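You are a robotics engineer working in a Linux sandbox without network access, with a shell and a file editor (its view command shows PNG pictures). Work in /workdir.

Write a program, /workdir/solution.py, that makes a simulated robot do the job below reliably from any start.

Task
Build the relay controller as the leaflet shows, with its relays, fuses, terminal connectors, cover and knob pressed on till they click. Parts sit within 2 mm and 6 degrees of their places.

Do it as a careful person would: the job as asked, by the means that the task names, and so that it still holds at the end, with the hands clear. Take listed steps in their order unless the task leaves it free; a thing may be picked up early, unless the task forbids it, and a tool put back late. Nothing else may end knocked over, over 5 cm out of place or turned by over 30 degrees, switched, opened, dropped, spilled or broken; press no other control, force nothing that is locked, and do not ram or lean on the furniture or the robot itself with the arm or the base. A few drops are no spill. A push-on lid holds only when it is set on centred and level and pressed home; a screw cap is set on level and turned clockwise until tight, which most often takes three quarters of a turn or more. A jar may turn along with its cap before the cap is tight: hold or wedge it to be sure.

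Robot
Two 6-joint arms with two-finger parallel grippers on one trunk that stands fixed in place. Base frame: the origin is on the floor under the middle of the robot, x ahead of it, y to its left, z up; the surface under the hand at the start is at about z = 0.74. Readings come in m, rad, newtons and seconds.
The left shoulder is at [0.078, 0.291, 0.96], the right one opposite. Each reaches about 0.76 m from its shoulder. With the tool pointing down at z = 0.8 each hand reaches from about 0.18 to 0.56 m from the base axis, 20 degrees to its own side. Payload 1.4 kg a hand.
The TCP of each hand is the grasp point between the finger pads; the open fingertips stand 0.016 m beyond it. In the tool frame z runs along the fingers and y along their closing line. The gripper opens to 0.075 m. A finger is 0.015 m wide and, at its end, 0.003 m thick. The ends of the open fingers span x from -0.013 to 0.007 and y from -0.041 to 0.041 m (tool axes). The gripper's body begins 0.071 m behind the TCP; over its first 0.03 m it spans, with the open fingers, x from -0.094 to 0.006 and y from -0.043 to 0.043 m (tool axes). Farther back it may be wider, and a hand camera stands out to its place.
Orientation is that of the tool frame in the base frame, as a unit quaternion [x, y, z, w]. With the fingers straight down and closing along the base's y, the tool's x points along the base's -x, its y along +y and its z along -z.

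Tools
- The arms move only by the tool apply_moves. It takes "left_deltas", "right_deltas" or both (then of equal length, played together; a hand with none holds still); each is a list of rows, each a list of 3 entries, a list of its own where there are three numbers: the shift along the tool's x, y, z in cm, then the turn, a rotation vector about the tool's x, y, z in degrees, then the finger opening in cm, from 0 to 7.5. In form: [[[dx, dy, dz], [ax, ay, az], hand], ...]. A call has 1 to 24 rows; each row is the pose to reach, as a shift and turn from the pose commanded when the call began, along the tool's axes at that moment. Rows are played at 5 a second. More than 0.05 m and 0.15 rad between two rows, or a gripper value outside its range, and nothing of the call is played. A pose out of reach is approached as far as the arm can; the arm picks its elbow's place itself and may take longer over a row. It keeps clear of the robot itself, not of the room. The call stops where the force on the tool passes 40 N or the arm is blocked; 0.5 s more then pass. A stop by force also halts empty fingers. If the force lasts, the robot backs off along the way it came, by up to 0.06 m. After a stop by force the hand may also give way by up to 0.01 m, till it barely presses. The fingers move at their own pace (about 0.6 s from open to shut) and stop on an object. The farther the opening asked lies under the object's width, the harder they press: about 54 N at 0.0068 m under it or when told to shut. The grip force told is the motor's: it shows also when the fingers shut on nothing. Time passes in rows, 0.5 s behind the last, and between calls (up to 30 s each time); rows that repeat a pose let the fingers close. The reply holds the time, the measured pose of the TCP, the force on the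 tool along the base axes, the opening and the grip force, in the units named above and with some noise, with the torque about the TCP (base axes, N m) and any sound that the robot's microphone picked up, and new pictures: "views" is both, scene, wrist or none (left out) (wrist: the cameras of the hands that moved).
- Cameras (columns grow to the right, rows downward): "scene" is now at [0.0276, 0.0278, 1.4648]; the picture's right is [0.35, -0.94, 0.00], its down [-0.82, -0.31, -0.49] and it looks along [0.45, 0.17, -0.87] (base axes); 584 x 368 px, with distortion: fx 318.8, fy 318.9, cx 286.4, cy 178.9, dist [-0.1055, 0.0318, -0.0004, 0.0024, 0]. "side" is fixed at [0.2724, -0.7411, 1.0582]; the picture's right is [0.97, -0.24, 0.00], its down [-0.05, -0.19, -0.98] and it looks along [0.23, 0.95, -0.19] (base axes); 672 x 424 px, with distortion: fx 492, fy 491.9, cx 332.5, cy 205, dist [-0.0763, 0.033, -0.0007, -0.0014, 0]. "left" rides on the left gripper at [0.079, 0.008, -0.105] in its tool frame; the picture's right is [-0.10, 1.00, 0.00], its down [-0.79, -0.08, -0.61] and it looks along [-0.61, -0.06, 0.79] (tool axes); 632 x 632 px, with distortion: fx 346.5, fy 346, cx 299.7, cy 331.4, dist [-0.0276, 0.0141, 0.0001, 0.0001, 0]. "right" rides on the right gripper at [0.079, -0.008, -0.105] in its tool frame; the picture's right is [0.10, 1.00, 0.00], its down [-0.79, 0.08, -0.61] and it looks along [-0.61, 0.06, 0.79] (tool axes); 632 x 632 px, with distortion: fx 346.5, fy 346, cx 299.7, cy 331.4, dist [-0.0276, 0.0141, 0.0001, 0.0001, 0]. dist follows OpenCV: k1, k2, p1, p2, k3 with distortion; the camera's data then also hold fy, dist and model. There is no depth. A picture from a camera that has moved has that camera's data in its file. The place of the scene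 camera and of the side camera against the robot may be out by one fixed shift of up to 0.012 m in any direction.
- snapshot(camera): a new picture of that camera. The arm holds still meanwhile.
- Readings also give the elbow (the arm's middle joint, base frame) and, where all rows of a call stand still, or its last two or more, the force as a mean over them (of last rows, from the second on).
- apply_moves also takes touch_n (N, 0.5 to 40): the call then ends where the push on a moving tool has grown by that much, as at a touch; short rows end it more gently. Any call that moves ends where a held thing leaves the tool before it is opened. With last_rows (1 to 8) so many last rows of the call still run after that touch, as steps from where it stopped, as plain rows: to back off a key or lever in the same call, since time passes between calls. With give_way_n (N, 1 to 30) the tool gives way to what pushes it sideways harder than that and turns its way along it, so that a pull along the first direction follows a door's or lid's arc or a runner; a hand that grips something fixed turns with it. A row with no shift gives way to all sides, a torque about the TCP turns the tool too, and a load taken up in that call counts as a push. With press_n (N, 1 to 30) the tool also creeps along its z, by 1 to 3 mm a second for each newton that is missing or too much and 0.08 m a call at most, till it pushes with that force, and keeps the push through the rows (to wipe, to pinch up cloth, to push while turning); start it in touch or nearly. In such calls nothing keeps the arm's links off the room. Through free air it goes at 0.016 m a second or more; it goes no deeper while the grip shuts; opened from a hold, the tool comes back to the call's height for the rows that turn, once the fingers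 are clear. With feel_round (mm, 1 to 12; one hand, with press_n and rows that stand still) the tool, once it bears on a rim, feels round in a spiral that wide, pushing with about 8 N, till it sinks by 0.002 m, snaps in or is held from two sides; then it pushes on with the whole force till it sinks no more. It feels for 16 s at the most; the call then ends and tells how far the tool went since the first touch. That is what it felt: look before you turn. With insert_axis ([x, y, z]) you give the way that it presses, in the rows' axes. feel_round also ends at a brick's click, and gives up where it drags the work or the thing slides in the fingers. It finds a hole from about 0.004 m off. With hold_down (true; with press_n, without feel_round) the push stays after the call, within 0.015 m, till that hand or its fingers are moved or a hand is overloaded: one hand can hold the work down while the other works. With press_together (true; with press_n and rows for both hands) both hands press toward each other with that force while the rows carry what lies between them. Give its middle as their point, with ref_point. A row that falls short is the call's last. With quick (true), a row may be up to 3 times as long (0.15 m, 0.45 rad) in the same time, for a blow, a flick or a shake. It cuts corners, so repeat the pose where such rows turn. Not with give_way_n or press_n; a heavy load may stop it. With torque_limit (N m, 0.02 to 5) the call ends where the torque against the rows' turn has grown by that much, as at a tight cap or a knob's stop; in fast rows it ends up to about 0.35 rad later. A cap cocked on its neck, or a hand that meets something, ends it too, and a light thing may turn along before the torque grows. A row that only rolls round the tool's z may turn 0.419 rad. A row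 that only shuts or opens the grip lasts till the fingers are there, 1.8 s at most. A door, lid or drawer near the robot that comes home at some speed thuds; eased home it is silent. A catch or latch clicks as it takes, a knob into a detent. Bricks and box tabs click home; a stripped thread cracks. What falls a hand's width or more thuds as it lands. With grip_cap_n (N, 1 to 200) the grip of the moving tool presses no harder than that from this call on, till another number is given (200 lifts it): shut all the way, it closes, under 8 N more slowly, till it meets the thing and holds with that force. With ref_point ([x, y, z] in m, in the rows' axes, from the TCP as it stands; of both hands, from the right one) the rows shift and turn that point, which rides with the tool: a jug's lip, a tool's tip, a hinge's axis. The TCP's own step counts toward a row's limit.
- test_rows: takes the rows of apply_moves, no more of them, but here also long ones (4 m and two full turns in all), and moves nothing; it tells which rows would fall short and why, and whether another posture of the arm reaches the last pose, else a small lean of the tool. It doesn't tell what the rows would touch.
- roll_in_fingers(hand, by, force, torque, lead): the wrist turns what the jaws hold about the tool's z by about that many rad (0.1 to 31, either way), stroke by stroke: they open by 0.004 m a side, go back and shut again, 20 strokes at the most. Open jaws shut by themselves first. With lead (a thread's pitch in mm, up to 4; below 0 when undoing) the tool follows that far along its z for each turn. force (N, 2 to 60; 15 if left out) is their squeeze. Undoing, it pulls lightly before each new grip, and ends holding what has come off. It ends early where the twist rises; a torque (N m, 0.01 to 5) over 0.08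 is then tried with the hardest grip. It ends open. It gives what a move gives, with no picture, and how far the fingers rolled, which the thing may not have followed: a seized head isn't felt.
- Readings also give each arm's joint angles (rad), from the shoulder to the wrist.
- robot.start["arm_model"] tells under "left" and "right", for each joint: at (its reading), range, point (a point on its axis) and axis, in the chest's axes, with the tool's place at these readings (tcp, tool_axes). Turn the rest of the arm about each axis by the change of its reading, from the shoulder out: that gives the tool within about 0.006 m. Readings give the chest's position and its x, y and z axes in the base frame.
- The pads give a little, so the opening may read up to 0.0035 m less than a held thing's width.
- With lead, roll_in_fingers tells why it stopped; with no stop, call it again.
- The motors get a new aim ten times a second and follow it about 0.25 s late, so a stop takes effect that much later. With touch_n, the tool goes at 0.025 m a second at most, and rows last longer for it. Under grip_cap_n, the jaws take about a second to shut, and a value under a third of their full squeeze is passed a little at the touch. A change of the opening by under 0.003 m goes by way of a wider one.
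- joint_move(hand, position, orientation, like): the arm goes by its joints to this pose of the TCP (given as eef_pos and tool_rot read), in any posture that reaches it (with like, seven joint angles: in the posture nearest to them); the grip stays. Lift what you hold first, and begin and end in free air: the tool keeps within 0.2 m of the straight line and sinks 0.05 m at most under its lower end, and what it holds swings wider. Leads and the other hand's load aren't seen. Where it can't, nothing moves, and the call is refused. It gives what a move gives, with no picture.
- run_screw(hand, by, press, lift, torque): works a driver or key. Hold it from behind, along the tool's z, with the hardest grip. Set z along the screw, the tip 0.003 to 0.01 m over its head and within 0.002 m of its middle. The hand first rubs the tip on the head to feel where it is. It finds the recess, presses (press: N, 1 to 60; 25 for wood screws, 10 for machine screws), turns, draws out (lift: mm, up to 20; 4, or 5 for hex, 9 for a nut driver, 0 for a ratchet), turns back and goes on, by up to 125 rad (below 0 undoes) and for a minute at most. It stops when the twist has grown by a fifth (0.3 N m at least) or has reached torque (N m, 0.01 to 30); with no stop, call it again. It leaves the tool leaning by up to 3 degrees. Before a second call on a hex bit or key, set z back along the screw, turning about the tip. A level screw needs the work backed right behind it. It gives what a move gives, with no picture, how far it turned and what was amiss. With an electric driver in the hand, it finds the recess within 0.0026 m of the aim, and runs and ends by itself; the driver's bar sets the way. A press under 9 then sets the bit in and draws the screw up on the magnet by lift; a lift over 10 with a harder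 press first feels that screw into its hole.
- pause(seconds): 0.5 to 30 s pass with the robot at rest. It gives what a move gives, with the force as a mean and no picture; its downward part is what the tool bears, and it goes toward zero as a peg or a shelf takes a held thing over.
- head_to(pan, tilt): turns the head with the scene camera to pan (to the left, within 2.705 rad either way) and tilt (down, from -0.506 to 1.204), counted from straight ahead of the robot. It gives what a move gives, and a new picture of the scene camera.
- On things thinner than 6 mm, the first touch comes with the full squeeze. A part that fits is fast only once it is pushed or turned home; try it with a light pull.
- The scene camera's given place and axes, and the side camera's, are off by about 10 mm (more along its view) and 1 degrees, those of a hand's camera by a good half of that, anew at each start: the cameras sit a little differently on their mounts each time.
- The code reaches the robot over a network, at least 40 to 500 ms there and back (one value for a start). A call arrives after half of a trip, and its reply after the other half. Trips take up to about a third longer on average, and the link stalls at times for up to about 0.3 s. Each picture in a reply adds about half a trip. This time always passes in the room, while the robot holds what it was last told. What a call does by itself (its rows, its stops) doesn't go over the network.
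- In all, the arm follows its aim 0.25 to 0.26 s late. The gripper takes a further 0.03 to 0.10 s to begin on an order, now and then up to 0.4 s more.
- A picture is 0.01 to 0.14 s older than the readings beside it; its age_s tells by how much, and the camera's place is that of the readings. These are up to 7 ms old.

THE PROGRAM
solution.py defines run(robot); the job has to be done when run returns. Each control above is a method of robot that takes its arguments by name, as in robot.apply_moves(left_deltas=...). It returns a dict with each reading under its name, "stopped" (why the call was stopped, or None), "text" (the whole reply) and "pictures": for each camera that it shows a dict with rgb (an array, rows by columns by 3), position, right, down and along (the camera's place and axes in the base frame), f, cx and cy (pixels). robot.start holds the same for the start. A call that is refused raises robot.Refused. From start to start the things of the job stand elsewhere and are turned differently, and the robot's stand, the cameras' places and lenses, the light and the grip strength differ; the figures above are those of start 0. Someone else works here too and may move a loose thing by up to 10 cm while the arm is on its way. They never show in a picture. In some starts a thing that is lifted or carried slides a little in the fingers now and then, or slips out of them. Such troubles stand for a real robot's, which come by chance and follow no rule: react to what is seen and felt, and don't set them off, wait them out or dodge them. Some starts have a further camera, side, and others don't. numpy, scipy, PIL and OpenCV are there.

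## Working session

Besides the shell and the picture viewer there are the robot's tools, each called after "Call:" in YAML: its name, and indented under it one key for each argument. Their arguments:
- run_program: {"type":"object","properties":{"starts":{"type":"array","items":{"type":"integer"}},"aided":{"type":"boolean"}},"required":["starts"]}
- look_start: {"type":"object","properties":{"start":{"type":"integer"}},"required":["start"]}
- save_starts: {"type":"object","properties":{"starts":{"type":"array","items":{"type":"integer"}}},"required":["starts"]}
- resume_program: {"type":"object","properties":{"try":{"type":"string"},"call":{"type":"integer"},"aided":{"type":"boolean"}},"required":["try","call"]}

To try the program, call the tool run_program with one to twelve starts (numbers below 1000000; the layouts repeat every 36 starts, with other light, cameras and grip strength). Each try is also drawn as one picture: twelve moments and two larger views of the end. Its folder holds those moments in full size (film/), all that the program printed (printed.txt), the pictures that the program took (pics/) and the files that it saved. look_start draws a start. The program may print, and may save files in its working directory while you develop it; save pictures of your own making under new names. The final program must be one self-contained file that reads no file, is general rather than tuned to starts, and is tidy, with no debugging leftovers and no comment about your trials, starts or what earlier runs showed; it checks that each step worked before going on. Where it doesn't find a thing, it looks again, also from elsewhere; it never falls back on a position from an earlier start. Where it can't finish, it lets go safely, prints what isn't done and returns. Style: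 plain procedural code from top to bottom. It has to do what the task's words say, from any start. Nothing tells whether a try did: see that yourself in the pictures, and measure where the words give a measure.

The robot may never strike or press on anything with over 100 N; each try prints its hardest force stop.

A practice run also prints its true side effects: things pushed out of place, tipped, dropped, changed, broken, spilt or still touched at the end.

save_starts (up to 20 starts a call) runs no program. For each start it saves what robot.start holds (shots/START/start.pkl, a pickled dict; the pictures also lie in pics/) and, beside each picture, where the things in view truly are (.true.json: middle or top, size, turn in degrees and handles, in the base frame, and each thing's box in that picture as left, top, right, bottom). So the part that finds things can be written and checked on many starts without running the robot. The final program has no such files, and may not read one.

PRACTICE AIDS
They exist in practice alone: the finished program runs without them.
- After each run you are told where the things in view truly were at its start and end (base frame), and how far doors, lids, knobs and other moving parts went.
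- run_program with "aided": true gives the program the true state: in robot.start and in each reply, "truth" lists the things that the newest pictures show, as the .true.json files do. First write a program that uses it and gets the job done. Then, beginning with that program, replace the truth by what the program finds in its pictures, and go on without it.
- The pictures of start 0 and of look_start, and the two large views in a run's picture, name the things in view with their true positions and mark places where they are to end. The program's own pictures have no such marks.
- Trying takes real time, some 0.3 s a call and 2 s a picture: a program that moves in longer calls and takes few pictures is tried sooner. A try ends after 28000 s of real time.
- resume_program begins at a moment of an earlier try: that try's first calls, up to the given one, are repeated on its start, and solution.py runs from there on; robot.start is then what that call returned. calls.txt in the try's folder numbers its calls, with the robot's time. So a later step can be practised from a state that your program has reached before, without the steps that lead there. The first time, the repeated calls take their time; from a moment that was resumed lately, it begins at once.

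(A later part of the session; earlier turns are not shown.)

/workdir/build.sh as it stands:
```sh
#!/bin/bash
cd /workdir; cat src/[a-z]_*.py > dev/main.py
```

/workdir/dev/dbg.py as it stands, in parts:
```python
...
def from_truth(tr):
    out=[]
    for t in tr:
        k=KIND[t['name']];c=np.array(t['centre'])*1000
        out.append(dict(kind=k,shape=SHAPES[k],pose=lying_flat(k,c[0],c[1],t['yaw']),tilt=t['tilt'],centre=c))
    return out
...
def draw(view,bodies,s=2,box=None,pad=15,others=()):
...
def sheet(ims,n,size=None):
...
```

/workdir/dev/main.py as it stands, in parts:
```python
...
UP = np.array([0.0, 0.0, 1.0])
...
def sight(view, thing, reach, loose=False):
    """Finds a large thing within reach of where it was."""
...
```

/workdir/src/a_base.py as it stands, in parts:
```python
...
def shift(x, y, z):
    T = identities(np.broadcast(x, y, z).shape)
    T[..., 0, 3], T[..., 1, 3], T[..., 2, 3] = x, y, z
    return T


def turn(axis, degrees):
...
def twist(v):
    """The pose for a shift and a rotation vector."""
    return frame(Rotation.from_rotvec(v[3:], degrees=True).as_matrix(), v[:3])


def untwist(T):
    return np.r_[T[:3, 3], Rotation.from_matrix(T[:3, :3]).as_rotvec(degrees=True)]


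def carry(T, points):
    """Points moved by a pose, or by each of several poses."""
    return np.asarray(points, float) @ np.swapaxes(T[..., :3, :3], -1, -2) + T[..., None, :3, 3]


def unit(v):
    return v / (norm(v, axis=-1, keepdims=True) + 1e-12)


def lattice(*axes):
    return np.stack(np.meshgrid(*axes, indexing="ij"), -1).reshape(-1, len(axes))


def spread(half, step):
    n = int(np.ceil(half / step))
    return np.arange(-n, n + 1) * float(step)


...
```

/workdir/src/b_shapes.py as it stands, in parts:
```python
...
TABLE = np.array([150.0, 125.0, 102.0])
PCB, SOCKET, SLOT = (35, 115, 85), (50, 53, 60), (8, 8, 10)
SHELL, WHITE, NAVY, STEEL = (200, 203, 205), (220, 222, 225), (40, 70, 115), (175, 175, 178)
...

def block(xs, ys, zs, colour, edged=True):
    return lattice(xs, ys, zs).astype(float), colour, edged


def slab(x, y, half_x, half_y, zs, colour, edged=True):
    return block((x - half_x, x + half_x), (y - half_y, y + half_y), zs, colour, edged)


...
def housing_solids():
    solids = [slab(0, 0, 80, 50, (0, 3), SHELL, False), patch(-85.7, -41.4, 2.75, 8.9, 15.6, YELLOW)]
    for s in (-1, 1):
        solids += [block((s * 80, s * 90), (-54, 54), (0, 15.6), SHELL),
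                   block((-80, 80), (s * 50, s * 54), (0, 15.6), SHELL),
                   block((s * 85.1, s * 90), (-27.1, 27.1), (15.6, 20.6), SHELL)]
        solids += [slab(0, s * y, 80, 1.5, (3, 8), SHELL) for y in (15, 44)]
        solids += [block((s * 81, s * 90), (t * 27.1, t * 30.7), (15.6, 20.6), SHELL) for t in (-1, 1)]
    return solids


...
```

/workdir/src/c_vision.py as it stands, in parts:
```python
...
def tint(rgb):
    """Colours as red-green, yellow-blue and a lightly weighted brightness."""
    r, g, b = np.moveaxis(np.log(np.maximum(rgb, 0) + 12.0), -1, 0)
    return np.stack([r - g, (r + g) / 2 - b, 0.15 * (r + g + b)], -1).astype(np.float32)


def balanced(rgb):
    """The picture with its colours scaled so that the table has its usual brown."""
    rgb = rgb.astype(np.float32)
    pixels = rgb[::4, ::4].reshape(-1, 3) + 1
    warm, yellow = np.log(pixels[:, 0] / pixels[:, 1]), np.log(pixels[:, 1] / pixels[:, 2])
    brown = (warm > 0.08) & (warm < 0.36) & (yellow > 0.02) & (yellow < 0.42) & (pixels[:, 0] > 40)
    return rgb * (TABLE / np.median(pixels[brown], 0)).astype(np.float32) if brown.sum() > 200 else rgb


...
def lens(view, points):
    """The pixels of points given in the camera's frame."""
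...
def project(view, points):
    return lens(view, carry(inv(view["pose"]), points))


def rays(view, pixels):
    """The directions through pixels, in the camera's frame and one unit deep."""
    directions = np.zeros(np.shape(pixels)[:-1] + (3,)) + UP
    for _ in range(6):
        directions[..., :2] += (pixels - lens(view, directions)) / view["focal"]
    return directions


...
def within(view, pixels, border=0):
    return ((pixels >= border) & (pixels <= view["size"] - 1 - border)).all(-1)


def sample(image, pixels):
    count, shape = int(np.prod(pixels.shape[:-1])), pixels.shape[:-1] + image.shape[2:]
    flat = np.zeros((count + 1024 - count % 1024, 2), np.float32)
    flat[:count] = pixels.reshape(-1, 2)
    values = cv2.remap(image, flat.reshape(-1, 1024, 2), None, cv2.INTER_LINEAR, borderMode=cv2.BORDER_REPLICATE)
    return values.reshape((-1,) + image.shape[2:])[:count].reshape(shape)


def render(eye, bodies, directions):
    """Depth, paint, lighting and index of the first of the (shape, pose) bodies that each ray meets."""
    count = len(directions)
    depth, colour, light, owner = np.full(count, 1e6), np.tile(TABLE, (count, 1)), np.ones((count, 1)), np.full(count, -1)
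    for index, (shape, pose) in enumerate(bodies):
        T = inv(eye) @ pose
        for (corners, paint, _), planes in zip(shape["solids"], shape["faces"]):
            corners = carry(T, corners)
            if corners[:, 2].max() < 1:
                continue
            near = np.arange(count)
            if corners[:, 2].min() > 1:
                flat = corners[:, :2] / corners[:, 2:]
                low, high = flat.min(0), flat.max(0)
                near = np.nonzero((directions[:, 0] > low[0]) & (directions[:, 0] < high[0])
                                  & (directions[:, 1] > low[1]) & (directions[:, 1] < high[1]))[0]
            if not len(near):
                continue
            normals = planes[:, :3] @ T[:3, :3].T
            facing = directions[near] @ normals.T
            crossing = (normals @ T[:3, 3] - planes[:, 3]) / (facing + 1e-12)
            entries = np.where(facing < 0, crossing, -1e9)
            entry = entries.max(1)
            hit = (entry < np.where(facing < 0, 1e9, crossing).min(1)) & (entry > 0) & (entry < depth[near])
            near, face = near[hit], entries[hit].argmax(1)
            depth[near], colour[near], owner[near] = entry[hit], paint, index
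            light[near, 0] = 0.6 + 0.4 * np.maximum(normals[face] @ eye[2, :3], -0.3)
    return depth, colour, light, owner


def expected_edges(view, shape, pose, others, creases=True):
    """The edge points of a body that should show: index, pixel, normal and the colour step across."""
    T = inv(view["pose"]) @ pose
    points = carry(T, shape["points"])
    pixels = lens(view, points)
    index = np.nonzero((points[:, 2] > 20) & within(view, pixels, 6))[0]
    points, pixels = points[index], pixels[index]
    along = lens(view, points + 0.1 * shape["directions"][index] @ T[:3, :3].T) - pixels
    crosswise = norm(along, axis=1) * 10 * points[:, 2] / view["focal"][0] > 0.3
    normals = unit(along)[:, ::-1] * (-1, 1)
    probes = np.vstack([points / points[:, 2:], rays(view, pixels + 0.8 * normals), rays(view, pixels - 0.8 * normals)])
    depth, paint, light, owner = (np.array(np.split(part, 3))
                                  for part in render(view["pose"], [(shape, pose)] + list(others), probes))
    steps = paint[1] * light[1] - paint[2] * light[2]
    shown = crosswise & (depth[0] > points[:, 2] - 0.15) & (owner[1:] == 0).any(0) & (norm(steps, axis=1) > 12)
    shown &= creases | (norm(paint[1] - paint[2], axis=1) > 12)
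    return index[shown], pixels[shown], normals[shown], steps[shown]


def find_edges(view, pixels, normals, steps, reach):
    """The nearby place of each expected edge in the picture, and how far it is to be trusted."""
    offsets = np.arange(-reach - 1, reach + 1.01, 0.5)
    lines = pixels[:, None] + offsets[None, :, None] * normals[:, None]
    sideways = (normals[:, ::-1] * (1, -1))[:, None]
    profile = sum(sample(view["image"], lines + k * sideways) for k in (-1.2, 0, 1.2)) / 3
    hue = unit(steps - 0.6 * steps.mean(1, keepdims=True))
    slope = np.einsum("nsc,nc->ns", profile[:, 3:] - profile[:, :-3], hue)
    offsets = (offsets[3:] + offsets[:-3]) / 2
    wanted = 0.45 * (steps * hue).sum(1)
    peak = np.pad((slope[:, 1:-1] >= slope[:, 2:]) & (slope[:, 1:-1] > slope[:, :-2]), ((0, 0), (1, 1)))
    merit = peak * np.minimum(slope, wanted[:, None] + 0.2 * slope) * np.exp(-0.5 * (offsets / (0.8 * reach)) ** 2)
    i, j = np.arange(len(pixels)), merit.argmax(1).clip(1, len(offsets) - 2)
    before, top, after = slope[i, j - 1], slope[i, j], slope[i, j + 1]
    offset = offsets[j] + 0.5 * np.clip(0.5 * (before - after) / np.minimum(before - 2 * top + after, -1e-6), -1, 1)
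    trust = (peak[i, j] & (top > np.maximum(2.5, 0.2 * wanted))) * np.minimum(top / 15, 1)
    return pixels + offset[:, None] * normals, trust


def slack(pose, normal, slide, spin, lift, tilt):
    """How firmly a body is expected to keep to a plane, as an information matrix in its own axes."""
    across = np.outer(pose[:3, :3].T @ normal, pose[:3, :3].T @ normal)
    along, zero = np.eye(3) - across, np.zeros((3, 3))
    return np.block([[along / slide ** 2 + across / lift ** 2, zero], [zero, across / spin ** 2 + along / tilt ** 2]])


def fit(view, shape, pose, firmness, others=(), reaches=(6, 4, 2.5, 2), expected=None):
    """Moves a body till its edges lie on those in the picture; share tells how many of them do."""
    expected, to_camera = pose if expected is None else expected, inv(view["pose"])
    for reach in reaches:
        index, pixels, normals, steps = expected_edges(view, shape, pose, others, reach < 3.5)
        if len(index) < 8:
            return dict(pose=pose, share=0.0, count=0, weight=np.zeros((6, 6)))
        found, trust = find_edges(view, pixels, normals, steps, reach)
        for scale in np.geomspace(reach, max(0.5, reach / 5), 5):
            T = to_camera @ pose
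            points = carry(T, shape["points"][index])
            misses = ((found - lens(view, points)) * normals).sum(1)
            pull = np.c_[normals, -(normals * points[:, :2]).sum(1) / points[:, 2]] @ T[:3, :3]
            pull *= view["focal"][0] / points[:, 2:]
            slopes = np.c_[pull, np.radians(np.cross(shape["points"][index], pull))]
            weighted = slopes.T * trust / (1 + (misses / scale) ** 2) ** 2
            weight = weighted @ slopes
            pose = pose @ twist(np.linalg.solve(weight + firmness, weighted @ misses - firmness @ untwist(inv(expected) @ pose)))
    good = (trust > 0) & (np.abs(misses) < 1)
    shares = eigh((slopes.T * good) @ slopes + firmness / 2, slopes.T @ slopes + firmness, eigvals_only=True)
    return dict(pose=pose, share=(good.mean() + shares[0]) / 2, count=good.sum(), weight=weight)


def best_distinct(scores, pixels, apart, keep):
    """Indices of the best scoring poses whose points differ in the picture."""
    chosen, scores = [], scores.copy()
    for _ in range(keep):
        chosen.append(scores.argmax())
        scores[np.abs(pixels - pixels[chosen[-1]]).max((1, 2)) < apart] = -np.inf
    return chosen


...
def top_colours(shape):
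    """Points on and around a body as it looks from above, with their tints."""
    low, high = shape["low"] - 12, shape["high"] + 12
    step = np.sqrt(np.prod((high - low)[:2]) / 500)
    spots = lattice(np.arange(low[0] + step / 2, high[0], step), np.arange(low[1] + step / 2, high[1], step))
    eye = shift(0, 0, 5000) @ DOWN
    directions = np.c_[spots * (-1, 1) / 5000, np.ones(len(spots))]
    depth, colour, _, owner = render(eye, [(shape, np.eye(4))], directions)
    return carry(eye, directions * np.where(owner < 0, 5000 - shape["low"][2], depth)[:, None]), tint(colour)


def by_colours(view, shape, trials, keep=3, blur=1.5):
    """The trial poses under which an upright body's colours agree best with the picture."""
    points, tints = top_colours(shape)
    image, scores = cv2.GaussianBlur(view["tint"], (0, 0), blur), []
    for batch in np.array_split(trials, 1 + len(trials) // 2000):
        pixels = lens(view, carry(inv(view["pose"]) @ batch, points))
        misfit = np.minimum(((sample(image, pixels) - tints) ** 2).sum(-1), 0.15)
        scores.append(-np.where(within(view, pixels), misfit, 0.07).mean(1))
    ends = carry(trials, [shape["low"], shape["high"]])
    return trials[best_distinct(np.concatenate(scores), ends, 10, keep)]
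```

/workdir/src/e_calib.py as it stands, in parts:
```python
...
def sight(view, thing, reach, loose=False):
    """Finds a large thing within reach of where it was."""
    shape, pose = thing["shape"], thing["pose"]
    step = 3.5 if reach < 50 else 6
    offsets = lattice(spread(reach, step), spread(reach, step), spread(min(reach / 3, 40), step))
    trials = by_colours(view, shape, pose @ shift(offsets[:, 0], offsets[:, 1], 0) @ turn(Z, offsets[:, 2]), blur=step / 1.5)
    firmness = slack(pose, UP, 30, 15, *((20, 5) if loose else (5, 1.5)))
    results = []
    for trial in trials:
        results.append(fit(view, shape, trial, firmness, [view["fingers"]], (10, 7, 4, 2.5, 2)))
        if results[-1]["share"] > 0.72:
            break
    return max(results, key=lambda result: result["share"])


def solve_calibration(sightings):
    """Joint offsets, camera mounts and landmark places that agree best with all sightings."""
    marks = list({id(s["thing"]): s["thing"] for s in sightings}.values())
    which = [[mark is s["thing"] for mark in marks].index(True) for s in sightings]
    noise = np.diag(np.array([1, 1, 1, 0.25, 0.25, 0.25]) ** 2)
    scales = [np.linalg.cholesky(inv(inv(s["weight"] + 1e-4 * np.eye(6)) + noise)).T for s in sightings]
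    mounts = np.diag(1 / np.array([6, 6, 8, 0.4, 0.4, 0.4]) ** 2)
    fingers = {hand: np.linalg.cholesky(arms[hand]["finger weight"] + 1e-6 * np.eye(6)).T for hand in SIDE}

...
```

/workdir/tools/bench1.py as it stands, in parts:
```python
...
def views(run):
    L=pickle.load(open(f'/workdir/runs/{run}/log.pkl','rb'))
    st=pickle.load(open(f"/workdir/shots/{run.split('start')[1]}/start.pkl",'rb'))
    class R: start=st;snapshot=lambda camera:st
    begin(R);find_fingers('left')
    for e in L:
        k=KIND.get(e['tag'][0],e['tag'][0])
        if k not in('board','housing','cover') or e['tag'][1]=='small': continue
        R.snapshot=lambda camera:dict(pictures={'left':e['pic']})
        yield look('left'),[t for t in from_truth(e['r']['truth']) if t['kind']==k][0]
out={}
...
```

```bash
cd /workdir && sed -i "s/    for t in tr:/    for t in [t for t in tr if t['name'] in KIND]:/" dev/dbg.py && sed -i "s/from_truth(e\['r'\]\['truth'\]) if/from_truth(e['r']['truth']+lay.things(int(run.split('start')[1]))) if/; s/^rng=/import lay\nrng=/" tools/bench1.py; export OMP_NUM_THREADS=1 OPENBLAS_NUM_THREADS=1; python3 tools/bench1.py 007_start14 006_start7 & python3 tools/bench1.py 007_start30 005_start24; wait
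```

```text
('007_start30', 'board') share [12 13 19 27 27 31 35 69 69 70 71 71 72 74 75 75 75 76 77 78 79 80 80 81 83 85] rep 0.76 t 0.45
('007_start30', 'housing') share [18 19 20 20 22 24 25 26 32 33 34 36 54 59 62 62 66 68 74 78 81 84] rep 0.42 t 0.38
('005_start24', 'housing') share [16 21 24 26 29 32 36 72 72] rep 0.22 t 0.39
('005_start24', 'board') share [ 9 18 20 69 72 74 81 81] rep 0.62 t 0.45
('005_start24', 'cover') share [99 99 99 99 99] rep 1.00 t 0.27
('007_start14', 'board') share [ 2  2  2  2 21 66 69 70 72 74 75 76 76 76 77 77 78 78 79 79 79 80 80 81 81 82] rep 0.81 t 0.41
('007_start14', 'housing') share [16 16 18 23 28 29 30 41 45 51 53 54 58 61 61 61 65 66 68 69 75 87] rep 0.58 t 0.38
('006_start7', 'housing') share [15 16 16 19 20 26 63 63 64 65] rep 0.27 t 0.44
('006_start7', 'board') share [62 64 67 67 68 69 69 73 76] rep 1.00 t 0.55
('006_start7', 'cover') share [98 99 99] rep 1.00 t 0.27
```

```bash
cd /workdir && python3 - <<'E'
s=open('src/c_vision.py').read()
a=s.index('def fit(view');b=s.index('def best_distinct')
s=s[:a]+'''def image_slopes(view, T, points, directions):
    """How far body points move along picture directions as the body shifts and turns in its own axes."""
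    seen = carry(T, points)
    pull = np.c_[directions, -(directions * seen[:, :2]).sum(1) / seen[:, 2]] @ T[:3, :3] * view["focal"][0] / seen[:, 2:]
    return np.c_[pull, np.radians(np.cross(points, pull))]


def fit(view, shape, pose, firmness, others=(), reaches=(4, 2.5, 2), expected=None):
    """Moves a body till its edges lie on those in the picture; share tells how many of them do."""
    expected, to_camera = pose if expected is None else expected, inv(view["pose"])
    for reach in reaches:
        index, pixels, normals, steps = expected_edges(view, shape, pose, others, reach < 3.5)
        if len(index) < 8:
            return dict(pose=pose, share=0.0, count=0, weight=np.zeros((6, 6)))
        found, trust = find_edges(view, pixels, normals, steps, reach)
        for scale in np.geomspace(reach, max(0.5, reach / 5), 5):
            misses = ((found - lens(view, carry(to_camera @ pose, shape["points"][index]))) * normals).sum(1)
            slopes = image_slopes(view, to_camera @ pose, shape["points"][index], normals)
            weighted = slopes.T * trust / (1 + (misses / scale) ** 2) ** 2
            weight = weighted @ slopes
            pose = pose @ twist(np.linalg.solve(weight + firmness, weighted @ misses - firmness @ untwist(inv(expected) @ pose)))
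    good = (trust > 0) & (np.abs(misses) < 1)
    shares = eigh((slopes.T * good) @ slopes + firmness / 2, slopes.T @ slopes + firmness, eigvals_only=True)
    return dict(pose=pose, share=(good.mean() + shares[0]) / 2, count=good.sum(), weight=weight)


def blend(view, shape, pose, firmness, others=(), blurs=(7, 3.5)):
    """Moves a body till its blurred colours lie on those in the picture: coarse, but from far off."""
    expected, to_camera = pose, inv(view["pose"])
    for blur in blurs:
        corners = project(view, carry(pose, shape["corners"]))
        low, high = np.maximum(corners.min(0) - 3 * blur, 0), np.minimum(corners.max(0) + 3 * blur, view["size"] - 1)
        if (high - low).min() < 4 * blur:
            break
        grid = np.stack(np.meshgrid(*(np.arange(a, b, blur / 1.3) for a, b in zip(low, high))), -1)
        directions = rays(view, grid.reshape(-1, 2))
        depth, paint, light, owner = render(view["pose"], [(shape, pose)] + list(others), directions)
        wanted, cover, depth, hidden = (cv2.GaussianBlur(layer.astype(np.float32).reshape(grid.shape[:2] + (-1,)), (0, 0), 1.3).reshape(len(owner), -1)
                                        for layer in (tint(paint * light), owner == 0, depth * (owner == 0), owner > 0))
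        used = (cover[:, 0] > 0.02) & (hidden[:, 0] < 0.05)
        points = carry(inv(to_camera @ pose), (directions * depth)[used] / cover[used])
        image = cv2.GaussianBlur(view["tint"], (0, 0), blur)
        gradients = [cv2.Sobel(image, -1, *order, scale=1 / 8) for order in ((1, 0), (0, 1))]
        for _ in range(7 * used.any()):
            pixels = lens(view, carry(to_camera @ pose, points))
            misses = (wanted[used] - sample(image, pixels)) * (1, 1, 0.5)
            trust = np.repeat(150 * within(view, pixels) / (1 + (misses ** 2).sum(1) / 0.04), 3)
            steep = np.stack([sample(gradient, pixels) * (1, 1, 0.5) for gradient in gradients], -1)
            slopes = image_slopes(view, to_camera @ pose, np.repeat(points, 3, axis=0), steep.reshape(-1, 2))
            weighted = slopes.T * trust
            pose = pose @ twist(np.linalg.solve(weighted @ slopes + firmness,
                                                weighted @ misses.ravel() - firmness @ untwist(inv(expected) @ pose)))
    return pose


'''+s[b:]
open('src/c_vision.py','w').write(s)
s=open('src/e_calib.py').read()
a=s.index('    step = 3.5 if reach');b=s.index('def solve_cal')
s=s[:a]+'''    firmness, others = slack(pose, UP, 30, 15, *((15, 3) if loose else (4, 1))), [view["fingers"]]
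    offsets = lattice(spread(reach, 7), spread(reach, 7), spread(min(reach / 3, 42), 7))
    results = []
    for trial in by_colours(view, shape, pose @ shift(offsets[:, 0], offsets[:, 1], 0) @ turn(Z, offsets[:, 2]), blur=5):
        results.append(fit(view, shape, blend(view, shape, trial, firmness, others), firmness, others, (6, 4, 2.5, 2)))
        if results[-1]["share"] > 0.6:
            break
    return max(results, key=lambda result: result["share"])


'''+s[b:]
open('src/e_calib.py','w').write(s)
E
./build.sh; export OMP_NUM_THREADS=1 OPENBLAS_NUM_THREADS=1; python3 tools/bench1.py 007_start14 006_start7 & python3 tools/bench1.py 007_start30 005_start24; wait
```

```text
('007_start30', 'board') share [13 15 18 19 20 21 28 69 69 70 71 71 72 74 75 75 75 76 78 78 79 80 80 81 83 85] rep 0.74 t 0.28
('007_start30', 'housing') share [17 23 54 55 55 59 62 62 65 65 66 68 68 68 68 69 72 74 74 78 81 84] rep 0.91 t 0.20
('005_start24', 'housing') share [23 24 37 56 65 67 72 72 84] rep 0.78 t 0.29
('005_start24', 'board') share [ 9 22 68 72 74 79 81 81] rep 0.75 t 0.29
('005_start24', 'cover') share [99 99 99 99 99] rep 0.60 t 0.12
('007_start14', 'board') share [ 2  3  3  6 17 22 66 69 70 72 74 75 76 76 77 77 78 78 79 79 79 80 80 81 81 82] rep 0.77 t 0.25
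('007_start14', 'housing') share [23 51 53 57 57 58 58 60 60 61 61 61 63 64 65 65 68 69 73 74 75 87] rep 0.95 t 0.21
('006_start7', 'housing') share [28 49 52 55 56 56 63 63 64 65] rep 0.87 t 0.32
('006_start7', 'board') share [62 64 67 67 68 68 69 74 76] rep 1.00 t 0.22
('006_start7', 'cover') share [97 99 99] rep 1.00 t 0.15
```

```bash
cd /workdir && cat > /tmp/t.py <<'E'
import sys; sys.argv=sys.argv[:1]; exec(open('/workdir/tools/bench1.py').read())
ims=[]
for run in('007_start30','007_start14','005_start24'):
    n=0
    for v,t in views(run):
        r=sight(v,t,40,True)
        if r['share']<.45 and n<4: n+=1;ims.append(draw(v,[(t['shape'],r['pose']),(t['shape'],shift(0,0,.1)@t['pose'])][:1],1,(0,0,632,450)));print(untwist(inv(t['pose'])@r['pose']))
cv2.imwrite('/workdir/v.png',sheet(ims,4,(474,338)))
E
python3 /tmp/t.py
```

```text
[-35.5   1.4   0.3  -1.3 -18.7   4.6]
[-41.5  -2.    4.2   0.8   1.3  -1.8]
[ 49.4  38.2 -12.8  12.9   8.1  -9.9]
[-28.5  -2.1   5.4  -0.7  -0.4  -1.2]
[-37.8  -6.1   1.3  -2.5   0.7   3.7]
[-41.3  -8.9  -0.5  -2.5  -2.9   2.5]
[ -86.5 -149.2  100.1  -42.3   13.   -24.2]
[-154.6   -6.2  -20.7  -26.2  -17.3  -37.3]
[  8.7 -10.8  -3.2 -10.    1.    1.2]
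[  1.3  -1.    4.  -23.3   6.8   7.6]
[ 23.1 -11.7  -5.7 -10.6  11.5  -1.6]
[ 43.1 -53.2  16.1 -17.8  -9.9 -19.5]
```

View /workdir/v.png

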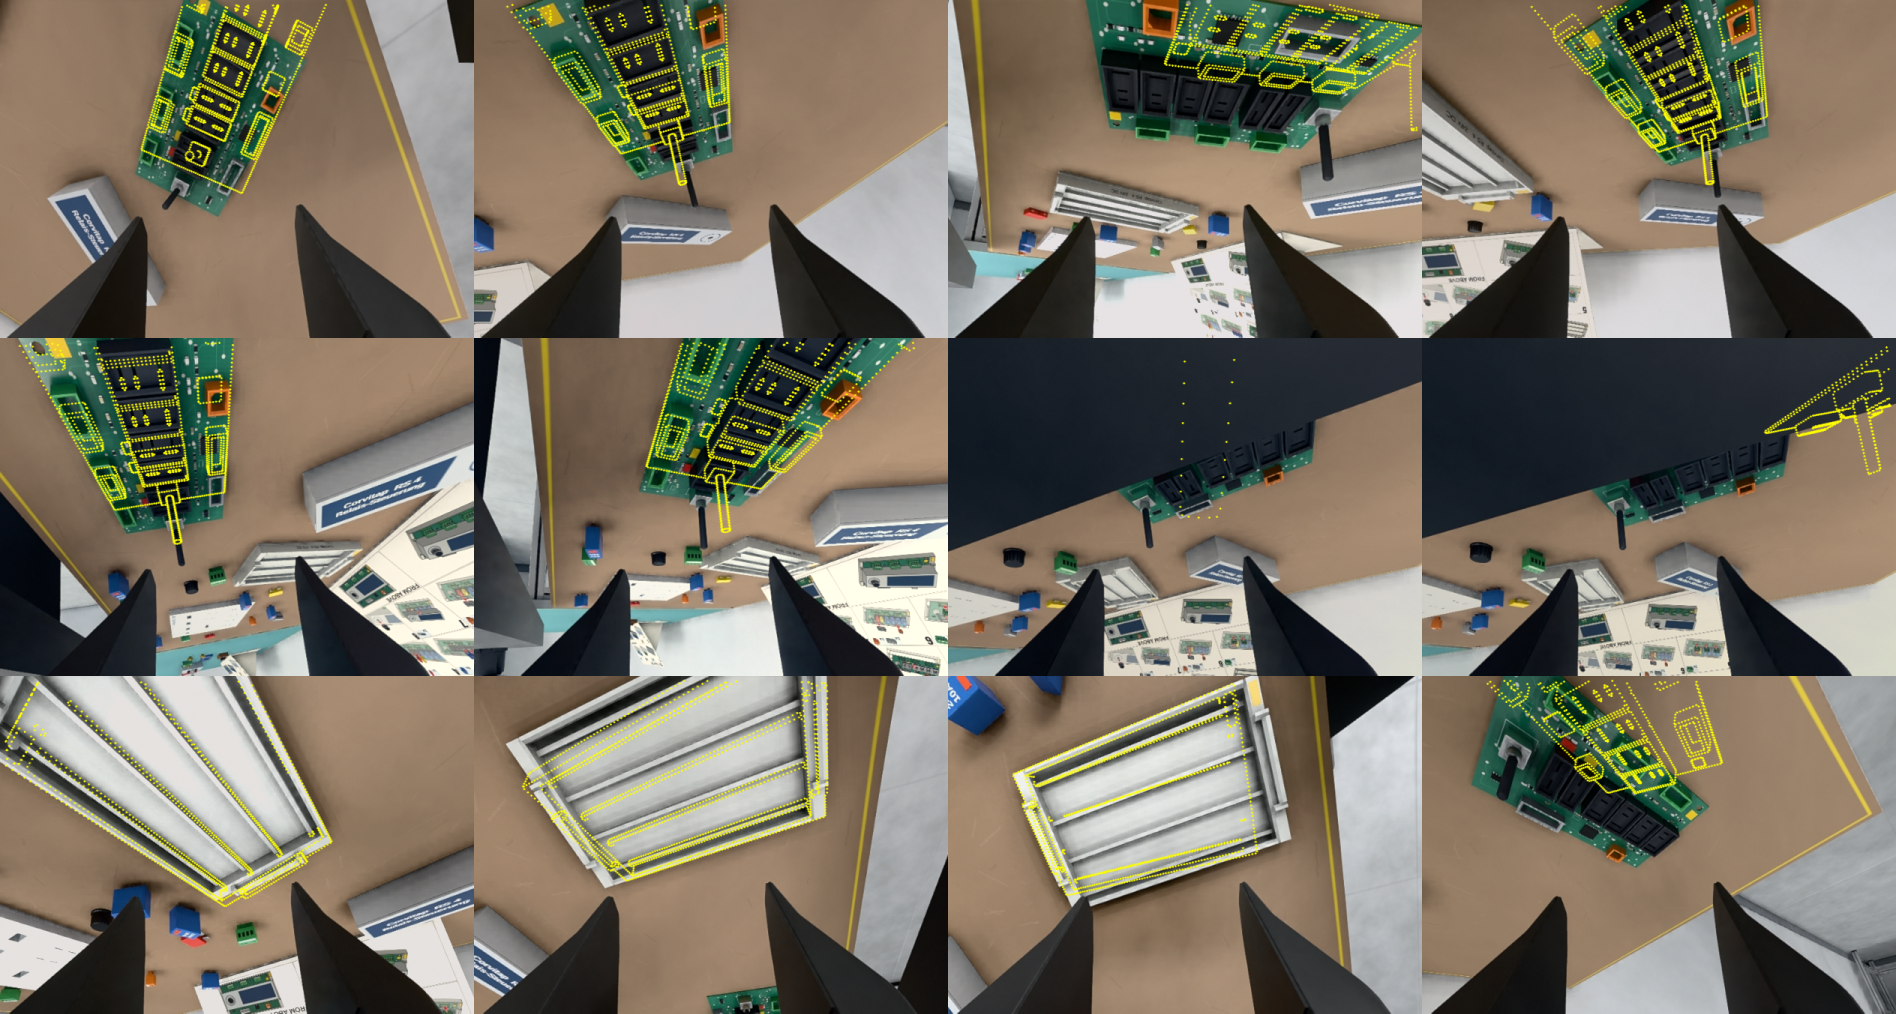

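```bash
cd /workdir && cat > /tmp/t.py <<'E'
import sys; sys.argv=sys.argv[:1]; exec(open('/workdir/tools/bench1.py').read())
np.set_printoptions(precision=2)
S={}
for run in('007_start30','007_start14','005_start24','006_start7'):
    for i,(v,t) in enumerate(views(run)):
        if i%2 and '007' in run: continue
        r=sight(v,t,40,True)
        if r['share']<.55: continue
        uv=lattice(np.arange(4,628,3.),np.arange(4,400,3.));d,p,l,o=render(v['pose'],[(t['shape'],r['pose']),v['fingers']],rays(v,uv));got=sample(v['image'],uv)
        key=np.c_[p,l>.8,o]
        for k in np.unique(key,axis=0):
            m=(key==k).all(1)
            if m.sum()>10: S.setdefault((t['kind'] if k[4]==0 else '',*k.astype(int).tolist()[:4]),[]).append(np.median(got[m],0))
for k,a in sorted(S.items()):
    a=np.array(a);print(k,len(a),np.median(a,0).astype(int),np.percentile(a[:,1],[5,95]).astype(int),np.median(tint(a),0),tint(a).std(0))
E
python3 /tmp/t.py
```

```text
('', 38, 38, 40, 0) 75 [36 36 35] [24 48] [0.02 0.06 1.74] [0.06 0.12 0.07]
('', 38, 38, 40, 1) 37 [44 43 41] [28 60] [0.01 0.04 1.81] [0.04 0.07 0.08]
('', 150, 125, 102, 1) 75 [148 124 102] [120 130] [0.16 0.26 2.21] [0.01 0.01 0.01]
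('board', 8, 8, 10, 1) 35 [ 8 11 17] [ 5 26] [-0.21 -0.17  1.42] [0.09 0.15 0.12]
('board', 25, 25, 27, 0) 31 [16 25 28] [18 31] [-0.2  -0.21  1.61] [0.1  0.11 0.06]
('board', 25, 25, 27, 1) 12 [36 44 47] [29 63] [-0.09 -0.12  1.8 ] [0.09 0.09 0.1 ]
('board', 35, 115, 85, 0) 8 [36 55 38] [49 63] [-0.35  0.13  1.81] [0.07 0.08 0.05]
('board', 35, 115, 85, 1) 35 [44 96 79] [ 80 121] [-0.64 -0.15  1.98] [0.19 0.07 0.08]
('board', 50, 53, 60, 0) 35 [17 25 26] [13 29] [-0.22 -0.19  1.6 ] [0.14 0.11 0.1 ]
('board', 50, 53, 60, 1) 35 [40 44 47] [24 60] [-0.08 -0.11  1.81] [0.06 0.07 0.09]
('board', 60, 160, 85, 0) 35 [11 63 34] [41 79] [-1.17 -0.08  1.7 ] [0.21 0.1  0.1 ]
('board', 60, 160, 85, 1) 35 [ 72 140  91] [117 153] [-0.6   0.08  2.11] [0.08 0.02 0.06]
('board', 155, 158, 162, 0) 34 [30 49 46] [34 75] [-0.34 -0.13  1.79] [0.11 0.07 0.1 ]
('board', 155, 158, 162, 1) 34 [142 147 149] [129 163] [-0.03 -0.01  2.28] [0.01 0.02 0.03]
('board', 175, 175, 178, 0) 31 [17 55 46] [39 67] [-0.76 -0.2   1.74] [0.19 0.09 0.09]
('board', 175, 175, 178, 1) 35 [129 133 131] [108 199] [-0.02 -0.01  2.23] [0.01 0.02 0.08]
('board', 205, 45, 35, 1) 28 [144  38  31] [19 88] [1.11 0.76 1.91] [0.24 0.23 0.13]
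('board', 215, 190, 30, 1) 35 [191 175  60] [135 231] [0.1  0.98 2.23] [0.04 0.29 0.1 ]
('board', 228, 122, 42, 0) 34 [79 45  7] [35 57] [0.49 1.33 1.73] [0.07 0.24 0.06]
('board', 228, 122, 42, 1) 35 [193 116  57] [ 96 130] [0.47 0.85 2.17] [0.04 0.16 0.05]
('cover', 25, 25, 27, 1) 7 [15 13 10] [ 8 51] [0.22 0.33 1.45] [0.16 0.27 0.2 ]
('cover', 40, 70, 115, 1) 8 [ 52  74 103] [59 80] [-0.3  -0.46  2.01] [0.09 0.09 0.05]
('cover', 220, 222, 225, 0) 5 [122 118 119] [104 142] [0.03 0.03 2.19] [0.01 0.02 0.05]
('cover', 220, 222, 225, 1) 8 [204 207 208] [182 218] [-0.02 -0.03  2.42] [0.01 0.02 0.03]
('housing', 200, 203, 205, 0) 32 [102 102  99] [ 89 123] [-0.01  0.03  2.13] [0.01 0.02 0.04]
('housing', 200, 203, 205, 1) 32 [201 200 194] [186 212] [-0.    0.02  2.41] [0.01 0.02 0.02]
('housing', 215, 190, 30, 1) 23 [223 191  84] [173 215] [0.15 0.83 2.31] [0.04 0.32 0.04]
```

```bash
cd /workdir && python3 - <<'E'
s=open('src/b_shapes.py').read()
a=s.index('PCB, SOCKET');b=s.index('def block')
s=s[:a]+'''PCB, SOCKET, SLOT = (44, 96, 79), (40, 44, 47), (8, 10, 14)
SHELL, WHITE, NAVY, STEEL = (201, 200, 195), (208, 210, 212), (52, 74, 103), (150, 152, 152)
BLUE, GREEN, ORANGE, GREY = (45, 90, 160), (68, 145, 88), (205, 118, 50), (147, 151, 154)
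YELLOW, RED, BLACK, FINGER = (205, 180, 45), (190, 52, 42), (34, 35, 37), (60, 60, 60)


'''+s[b:]
open('src/b_shapes.py','w').write(s)
s=open('src/c_vision.py').read()
s=s.replace('+ 12.0), -1, 0)','+ 25.0), -1, 0)')
s=s.replace('''def balanced(rgb)''','''def lit(paint, upward):
    """A paint's colour on a face: upright faces are darker and lack the sheen of those that look up."""
    return np.maximum(np.array(paint) - 22 * (1 - upward), 5) * (0.56 + 0.44 * upward)


def likeness(tints, expected, width):
    return np.exp(-0.5 * (((tints - expected) / width) ** 2).sum(-1))


def table_likeness(tints):
    return likeness(tints, tint(TABLE), np.float32([0.06, 0.09, 0.4]))


def balanced(rgb)''')
s=s.replace('light[near, 0] = 0.6 + 0.4 * np.maximum(normals[face] @ eye[2, :3], -0.3)','upward[near, 0] = np.maximum(normals[face] @ eye[2, :3], -0.2)')
s=s.replace('depth, colour, light, owner = np.full','depth, colour, upward, owner = np.full').replace('return depth, colour, light, owner','return depth, colour, lit(colour, upward), owner').replace('Depth, paint, lighting and','Depth, paint, lit colour and')
s=s.replace('depth, paint, light, owner = (np.array','depth, paint, colour, owner = (np.array').replace('paint[1] * light[1] - paint[2] * light[2]','colour[1] - colour[2]')
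s=s.replace('depth, paint, light, owner = render(view','depth, _, colour, owner = render(view').replace('tint(paint * light)','tint(colour)')
s=s.replace('''        misfit = np.minimum(((sample(image, pixels) - tints) ** 2).sum(-1), 0.15)
        scores.append(-np.where(within(view, pixels), misfit, 0.07).mean(1))''','''        seen = sample(image, pixels)
        merit = np.where(on_table, seen[..., 3] - 0.7, likeness(seen[..., :3], tints, np.float32(0.2)) + 0.2 - 1.5 * seen[..., 3])
        scores.append((merit * within(view, pixels)).mean(1))''')
s=s.replace('''    points, tints = top_colours(shape)
    image, scores = cv2.GaussianBlur(view["tint"], (0, 0), blur), []''','''    points, tints, on_table = top_colours(shape)
    image, scores = cv2.GaussianBlur(np.dstack([view["tint"], table_likeness(view["tint"])]), (0, 0), blur), []''')
s=s.replace('''[:, None]), tint(colour)''','''[:, None]), tint(colour), owner < 0''').replace('with their tints."""','their tints, and which are table."""')
open('src/c_vision.py','w').write(s)
E
./build.sh; export OMP_NUM_THREADS=1 OPENBLAS_NUM_THREADS=1; python3 tools/bench1.py 007_start14 006_start7 & python3 tools/bench1.py 007_start30 005_start24; wait
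```

```text
('007_start30', 'board') share [68 69 70 70 71 72 74 74 75 76 76 76 77 77 77 77 77 77 78 79 80 80 80 81 83 85] rep 1.00 t 0.23
('007_start30', 'housing') share [27 31 37 37 52 53 53 54 55 60 60 62 62 63 64 65 68 72 74 78 81 84] rep 0.76 t 0.28
('005_start24', 'housing') share [22 26 37 65 67 72 73 73 84] rep 0.63 t 0.31
('005_start24', 'board') share [67 73 75 76 80 80 80 81] rep 1.00 t 0.23
('005_start24', 'cover') share [55 89 99 99 99] rep 0.67 t 0.20
('007_start14', 'board') share [14 15 15 29 65 69 70 72 73 73 74 75 75 75 76 76 77 77 78 79 79 79 80 80 80 82] rep 0.90 t 0.27
('007_start14', 'housing') share [46 47 51 51 53 53 56 58 58 58 59 59 59 60 61 63 64 69 72 74 74 86] rep 0.74 t 0.29
('006_start7', 'housing') share [49 49 51 55 55 55 56 62 64 64] rep 0.97 t 0.37
('006_start7', 'board') share [62 64 65 67 67 68 69 74 75] rep 1.00 t 0.23
('006_start7', 'cover') share [53 63 83] rep 1.00 t 0.21
```

```bash
cd /workdir && python3 - <<'E'
s=open('src/c_vision.py').read()
s=s.replace('unit(steps - 0.6 * steps.mean(1, keepdims=True))','telling(steps)')
s=s.replace('''def find_edges(''','''def telling(steps):
    """The direction in colour along which to seek each step; small changes of brightness may be shadow."""
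    bright = steps.mean(1, keepdims=True)
    return unit(steps - 0.6 * bright - 0.35 * np.clip(bright, -40, 40))


def find_edges(''')
open('src/c_vision.py','w').write(s)
s=open('src/b_shapes.py').read()
s=s.replace('slab(0, s * y, 80, 1.5, (3, 8), SHELL) for','slab(0, s * y, 80, 1.5, (3, 8), SHELL, False) for')
open('src/b_shapes.py','w').write(s)
E
./build.sh; export OMP_NUM_THREADS=1 OPENBLAS_NUM_THREADS=1; python3 tools/bench1.py 007_start14 006_start7 & python3 tools/bench1.py 007_start30 005_start24; wait
cat > /tmp/t.py <<'E'
import sys; sys.argv=sys.argv[:1]; exec(open('/workdir/tools/bench1.py').read())
ims=[]
for run in('007_start30','007_start14','005_start24'):
    n=0
    for v,t in views(run):
        if t['kind']!='housing' or n>=2: continue
        r=sight(v,t,40,True)
        if r['share']<.55: n+=1;ims.append(draw(v,[(t['shape'],r['pose']),v['fingers']],2));print(r['share'],untwist(inv(t['pose'])@r['pose']))
cv2.imwrite('/workdir/v.png',sheet(ims,3,(640,560)))
E
python3 /tmp/t.py
```

```text
('007_start30', 'board') share [76 78 78 78 78 78 79 79 79 80 81 81 81 82 82 82 82 82 82 82 83 83 84 86 87 88] rep 1.00 t 0.25
('007_start30', 'housing') share [31 34 48 51 52 57 58 60 61 63 63 64 65 67 68 70 72 73 75 77 78 84] rep 0.74 t 0.23
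('005_start24', 'housing') share [25 46 51 62 62 69 72 80 82] rep 0.74 t 0.27
('005_start24', 'board') share [80 81 83 83 84 84 84 85] rep 1.00 t 0.22
('005_start24', 'cover') share [98 99 99 99 99] rep 0.67 t 0.14
('007_start14', 'board') share [14 14 16 30 71 75 76 76 78 80 80 81 81 81 82 82 82 82 83 83 85 85 85 86 86 87] rep 0.90 t 0.27
('007_start14', 'housing') share [47 51 51 55 55 55 57 57 60 61 61 62 62 62 63 65 65 66 69 74 76 85] rep 0.89 t 0.24
('006_start7', 'housing') share [45 46 47 48 49 52 54 56 56 63] rep 0.87 t 0.38
('006_start7', 'board') share [72 72 74 74 75 75 77 79 80] rep 1.00 t 0.21
('006_start7', 'cover') share [99 99 99] rep 1.00 t 0.14
0.39688302668296305 [ 0.7  7.7  6.8  1.6  0.5 -0.4]
0.49049660511289256 [ 2.6  7.9  1.5  1.7 -0.  -0.2]
0.4837199362389991 [-5.1  1.8  2.4  1.2  1.8  3.1]
0.5354268593650181 [-2.   4.8  2.2  2.   1.2  3.1]
0.4917504255646922 [-5.5 -9.1  0.8 -3.7  1.   2.7]
0.4686396361058161 [-4.9 -8.8  2.3 -4.1  1.1  1.2]
```

View /workdir/v.png

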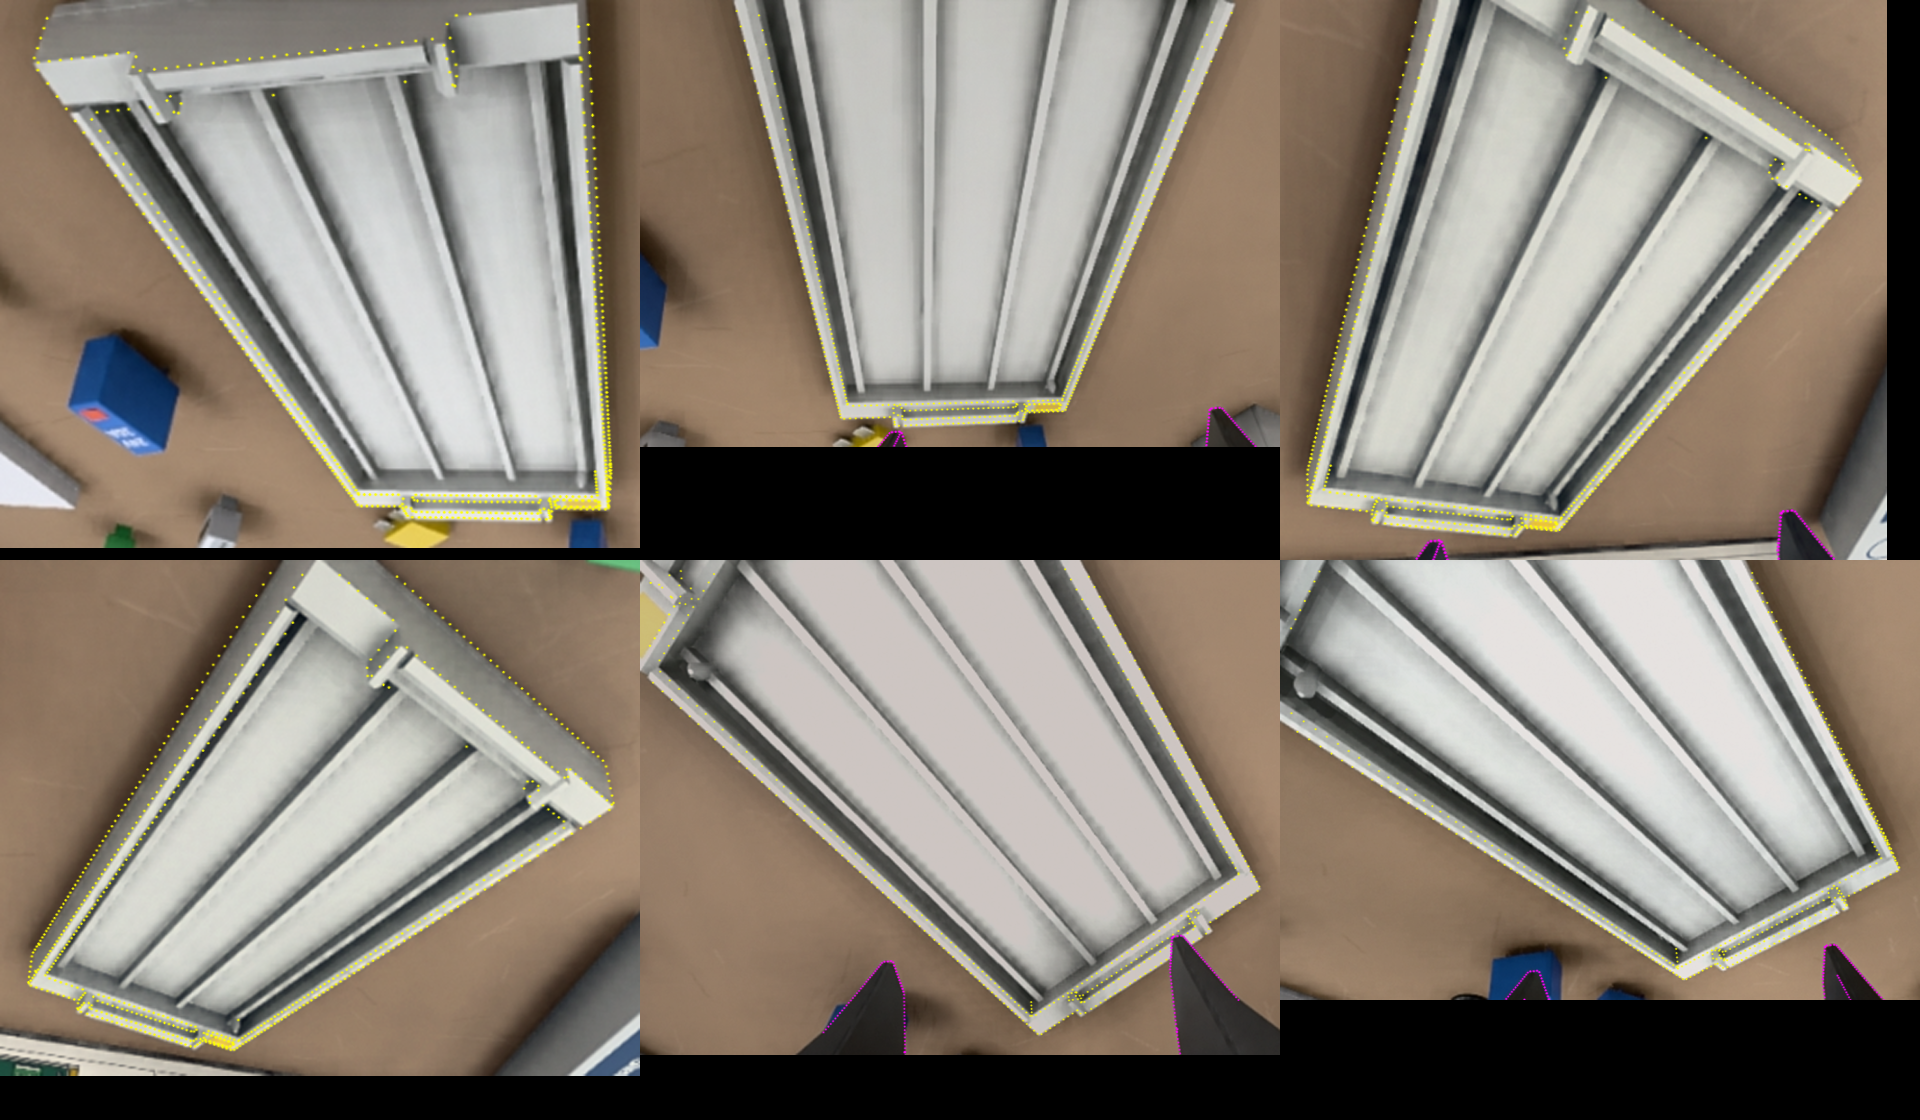

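```bash
cd /workdir && cat > /tmp/t.py <<'E'
import sys; sys.argv=sys.argv[:1]; exec(open('/workdir/tools/bench1.py').read())
c=[]
for run in('007_start30','007_start14','005_start24','006_start7'):
    for v,t in views(run):
        if t['kind']!='housing': continue
        r=sight(v,t,40,True)
        if r['share']<.5: continue
        for P in((-85,-38,14),(85,38,14),(85,-38,14),(-85,38,14)):
            w=carry(r['pose'],[P]);u=project(v,w)[0]
            e=carry(inv(r['pose']),[v['pose'][:3,3]])[0]
            if within(v,u,45) and u[1]<290: c.append((norm(e-P),u,v,r['pose'],P,e))
c.sort(key=lambda x:x[0]);ims=[]
for d,u,v,T,P,e in c[:8]:
    print(int(d),P,e);u=u.astype(int).clip(60,570);ims.append(draw(v,[(SHAPES['housing'],T)],4,(u[0]-60,u[1]-60,u[0]+60,u[1]+60)))
cv2.imwrite('/workdir/v.png',sheet(ims,4))
E
python3 /tmp/t.py
```

```text
179 (85, 38, 14) [ 76.4 144.7 158.6]
180 (85, 38, 14) [158.5 -48.5 154.6]
183 (85, -38, 14) [ 36.8   3.9 186.5]
184 (-85, -38, 14) [ -64.4 -154.8  154.8]
189 (85, 38, 14) [209.5   4.4 152.3]
190 (85, -38, 14) [209.5   4.4 152.3]
191 (85, -38, 14) [158.7  27.8 177.8]
194 (85, -38, 14) [ 97.8  54.3 185. ]
```

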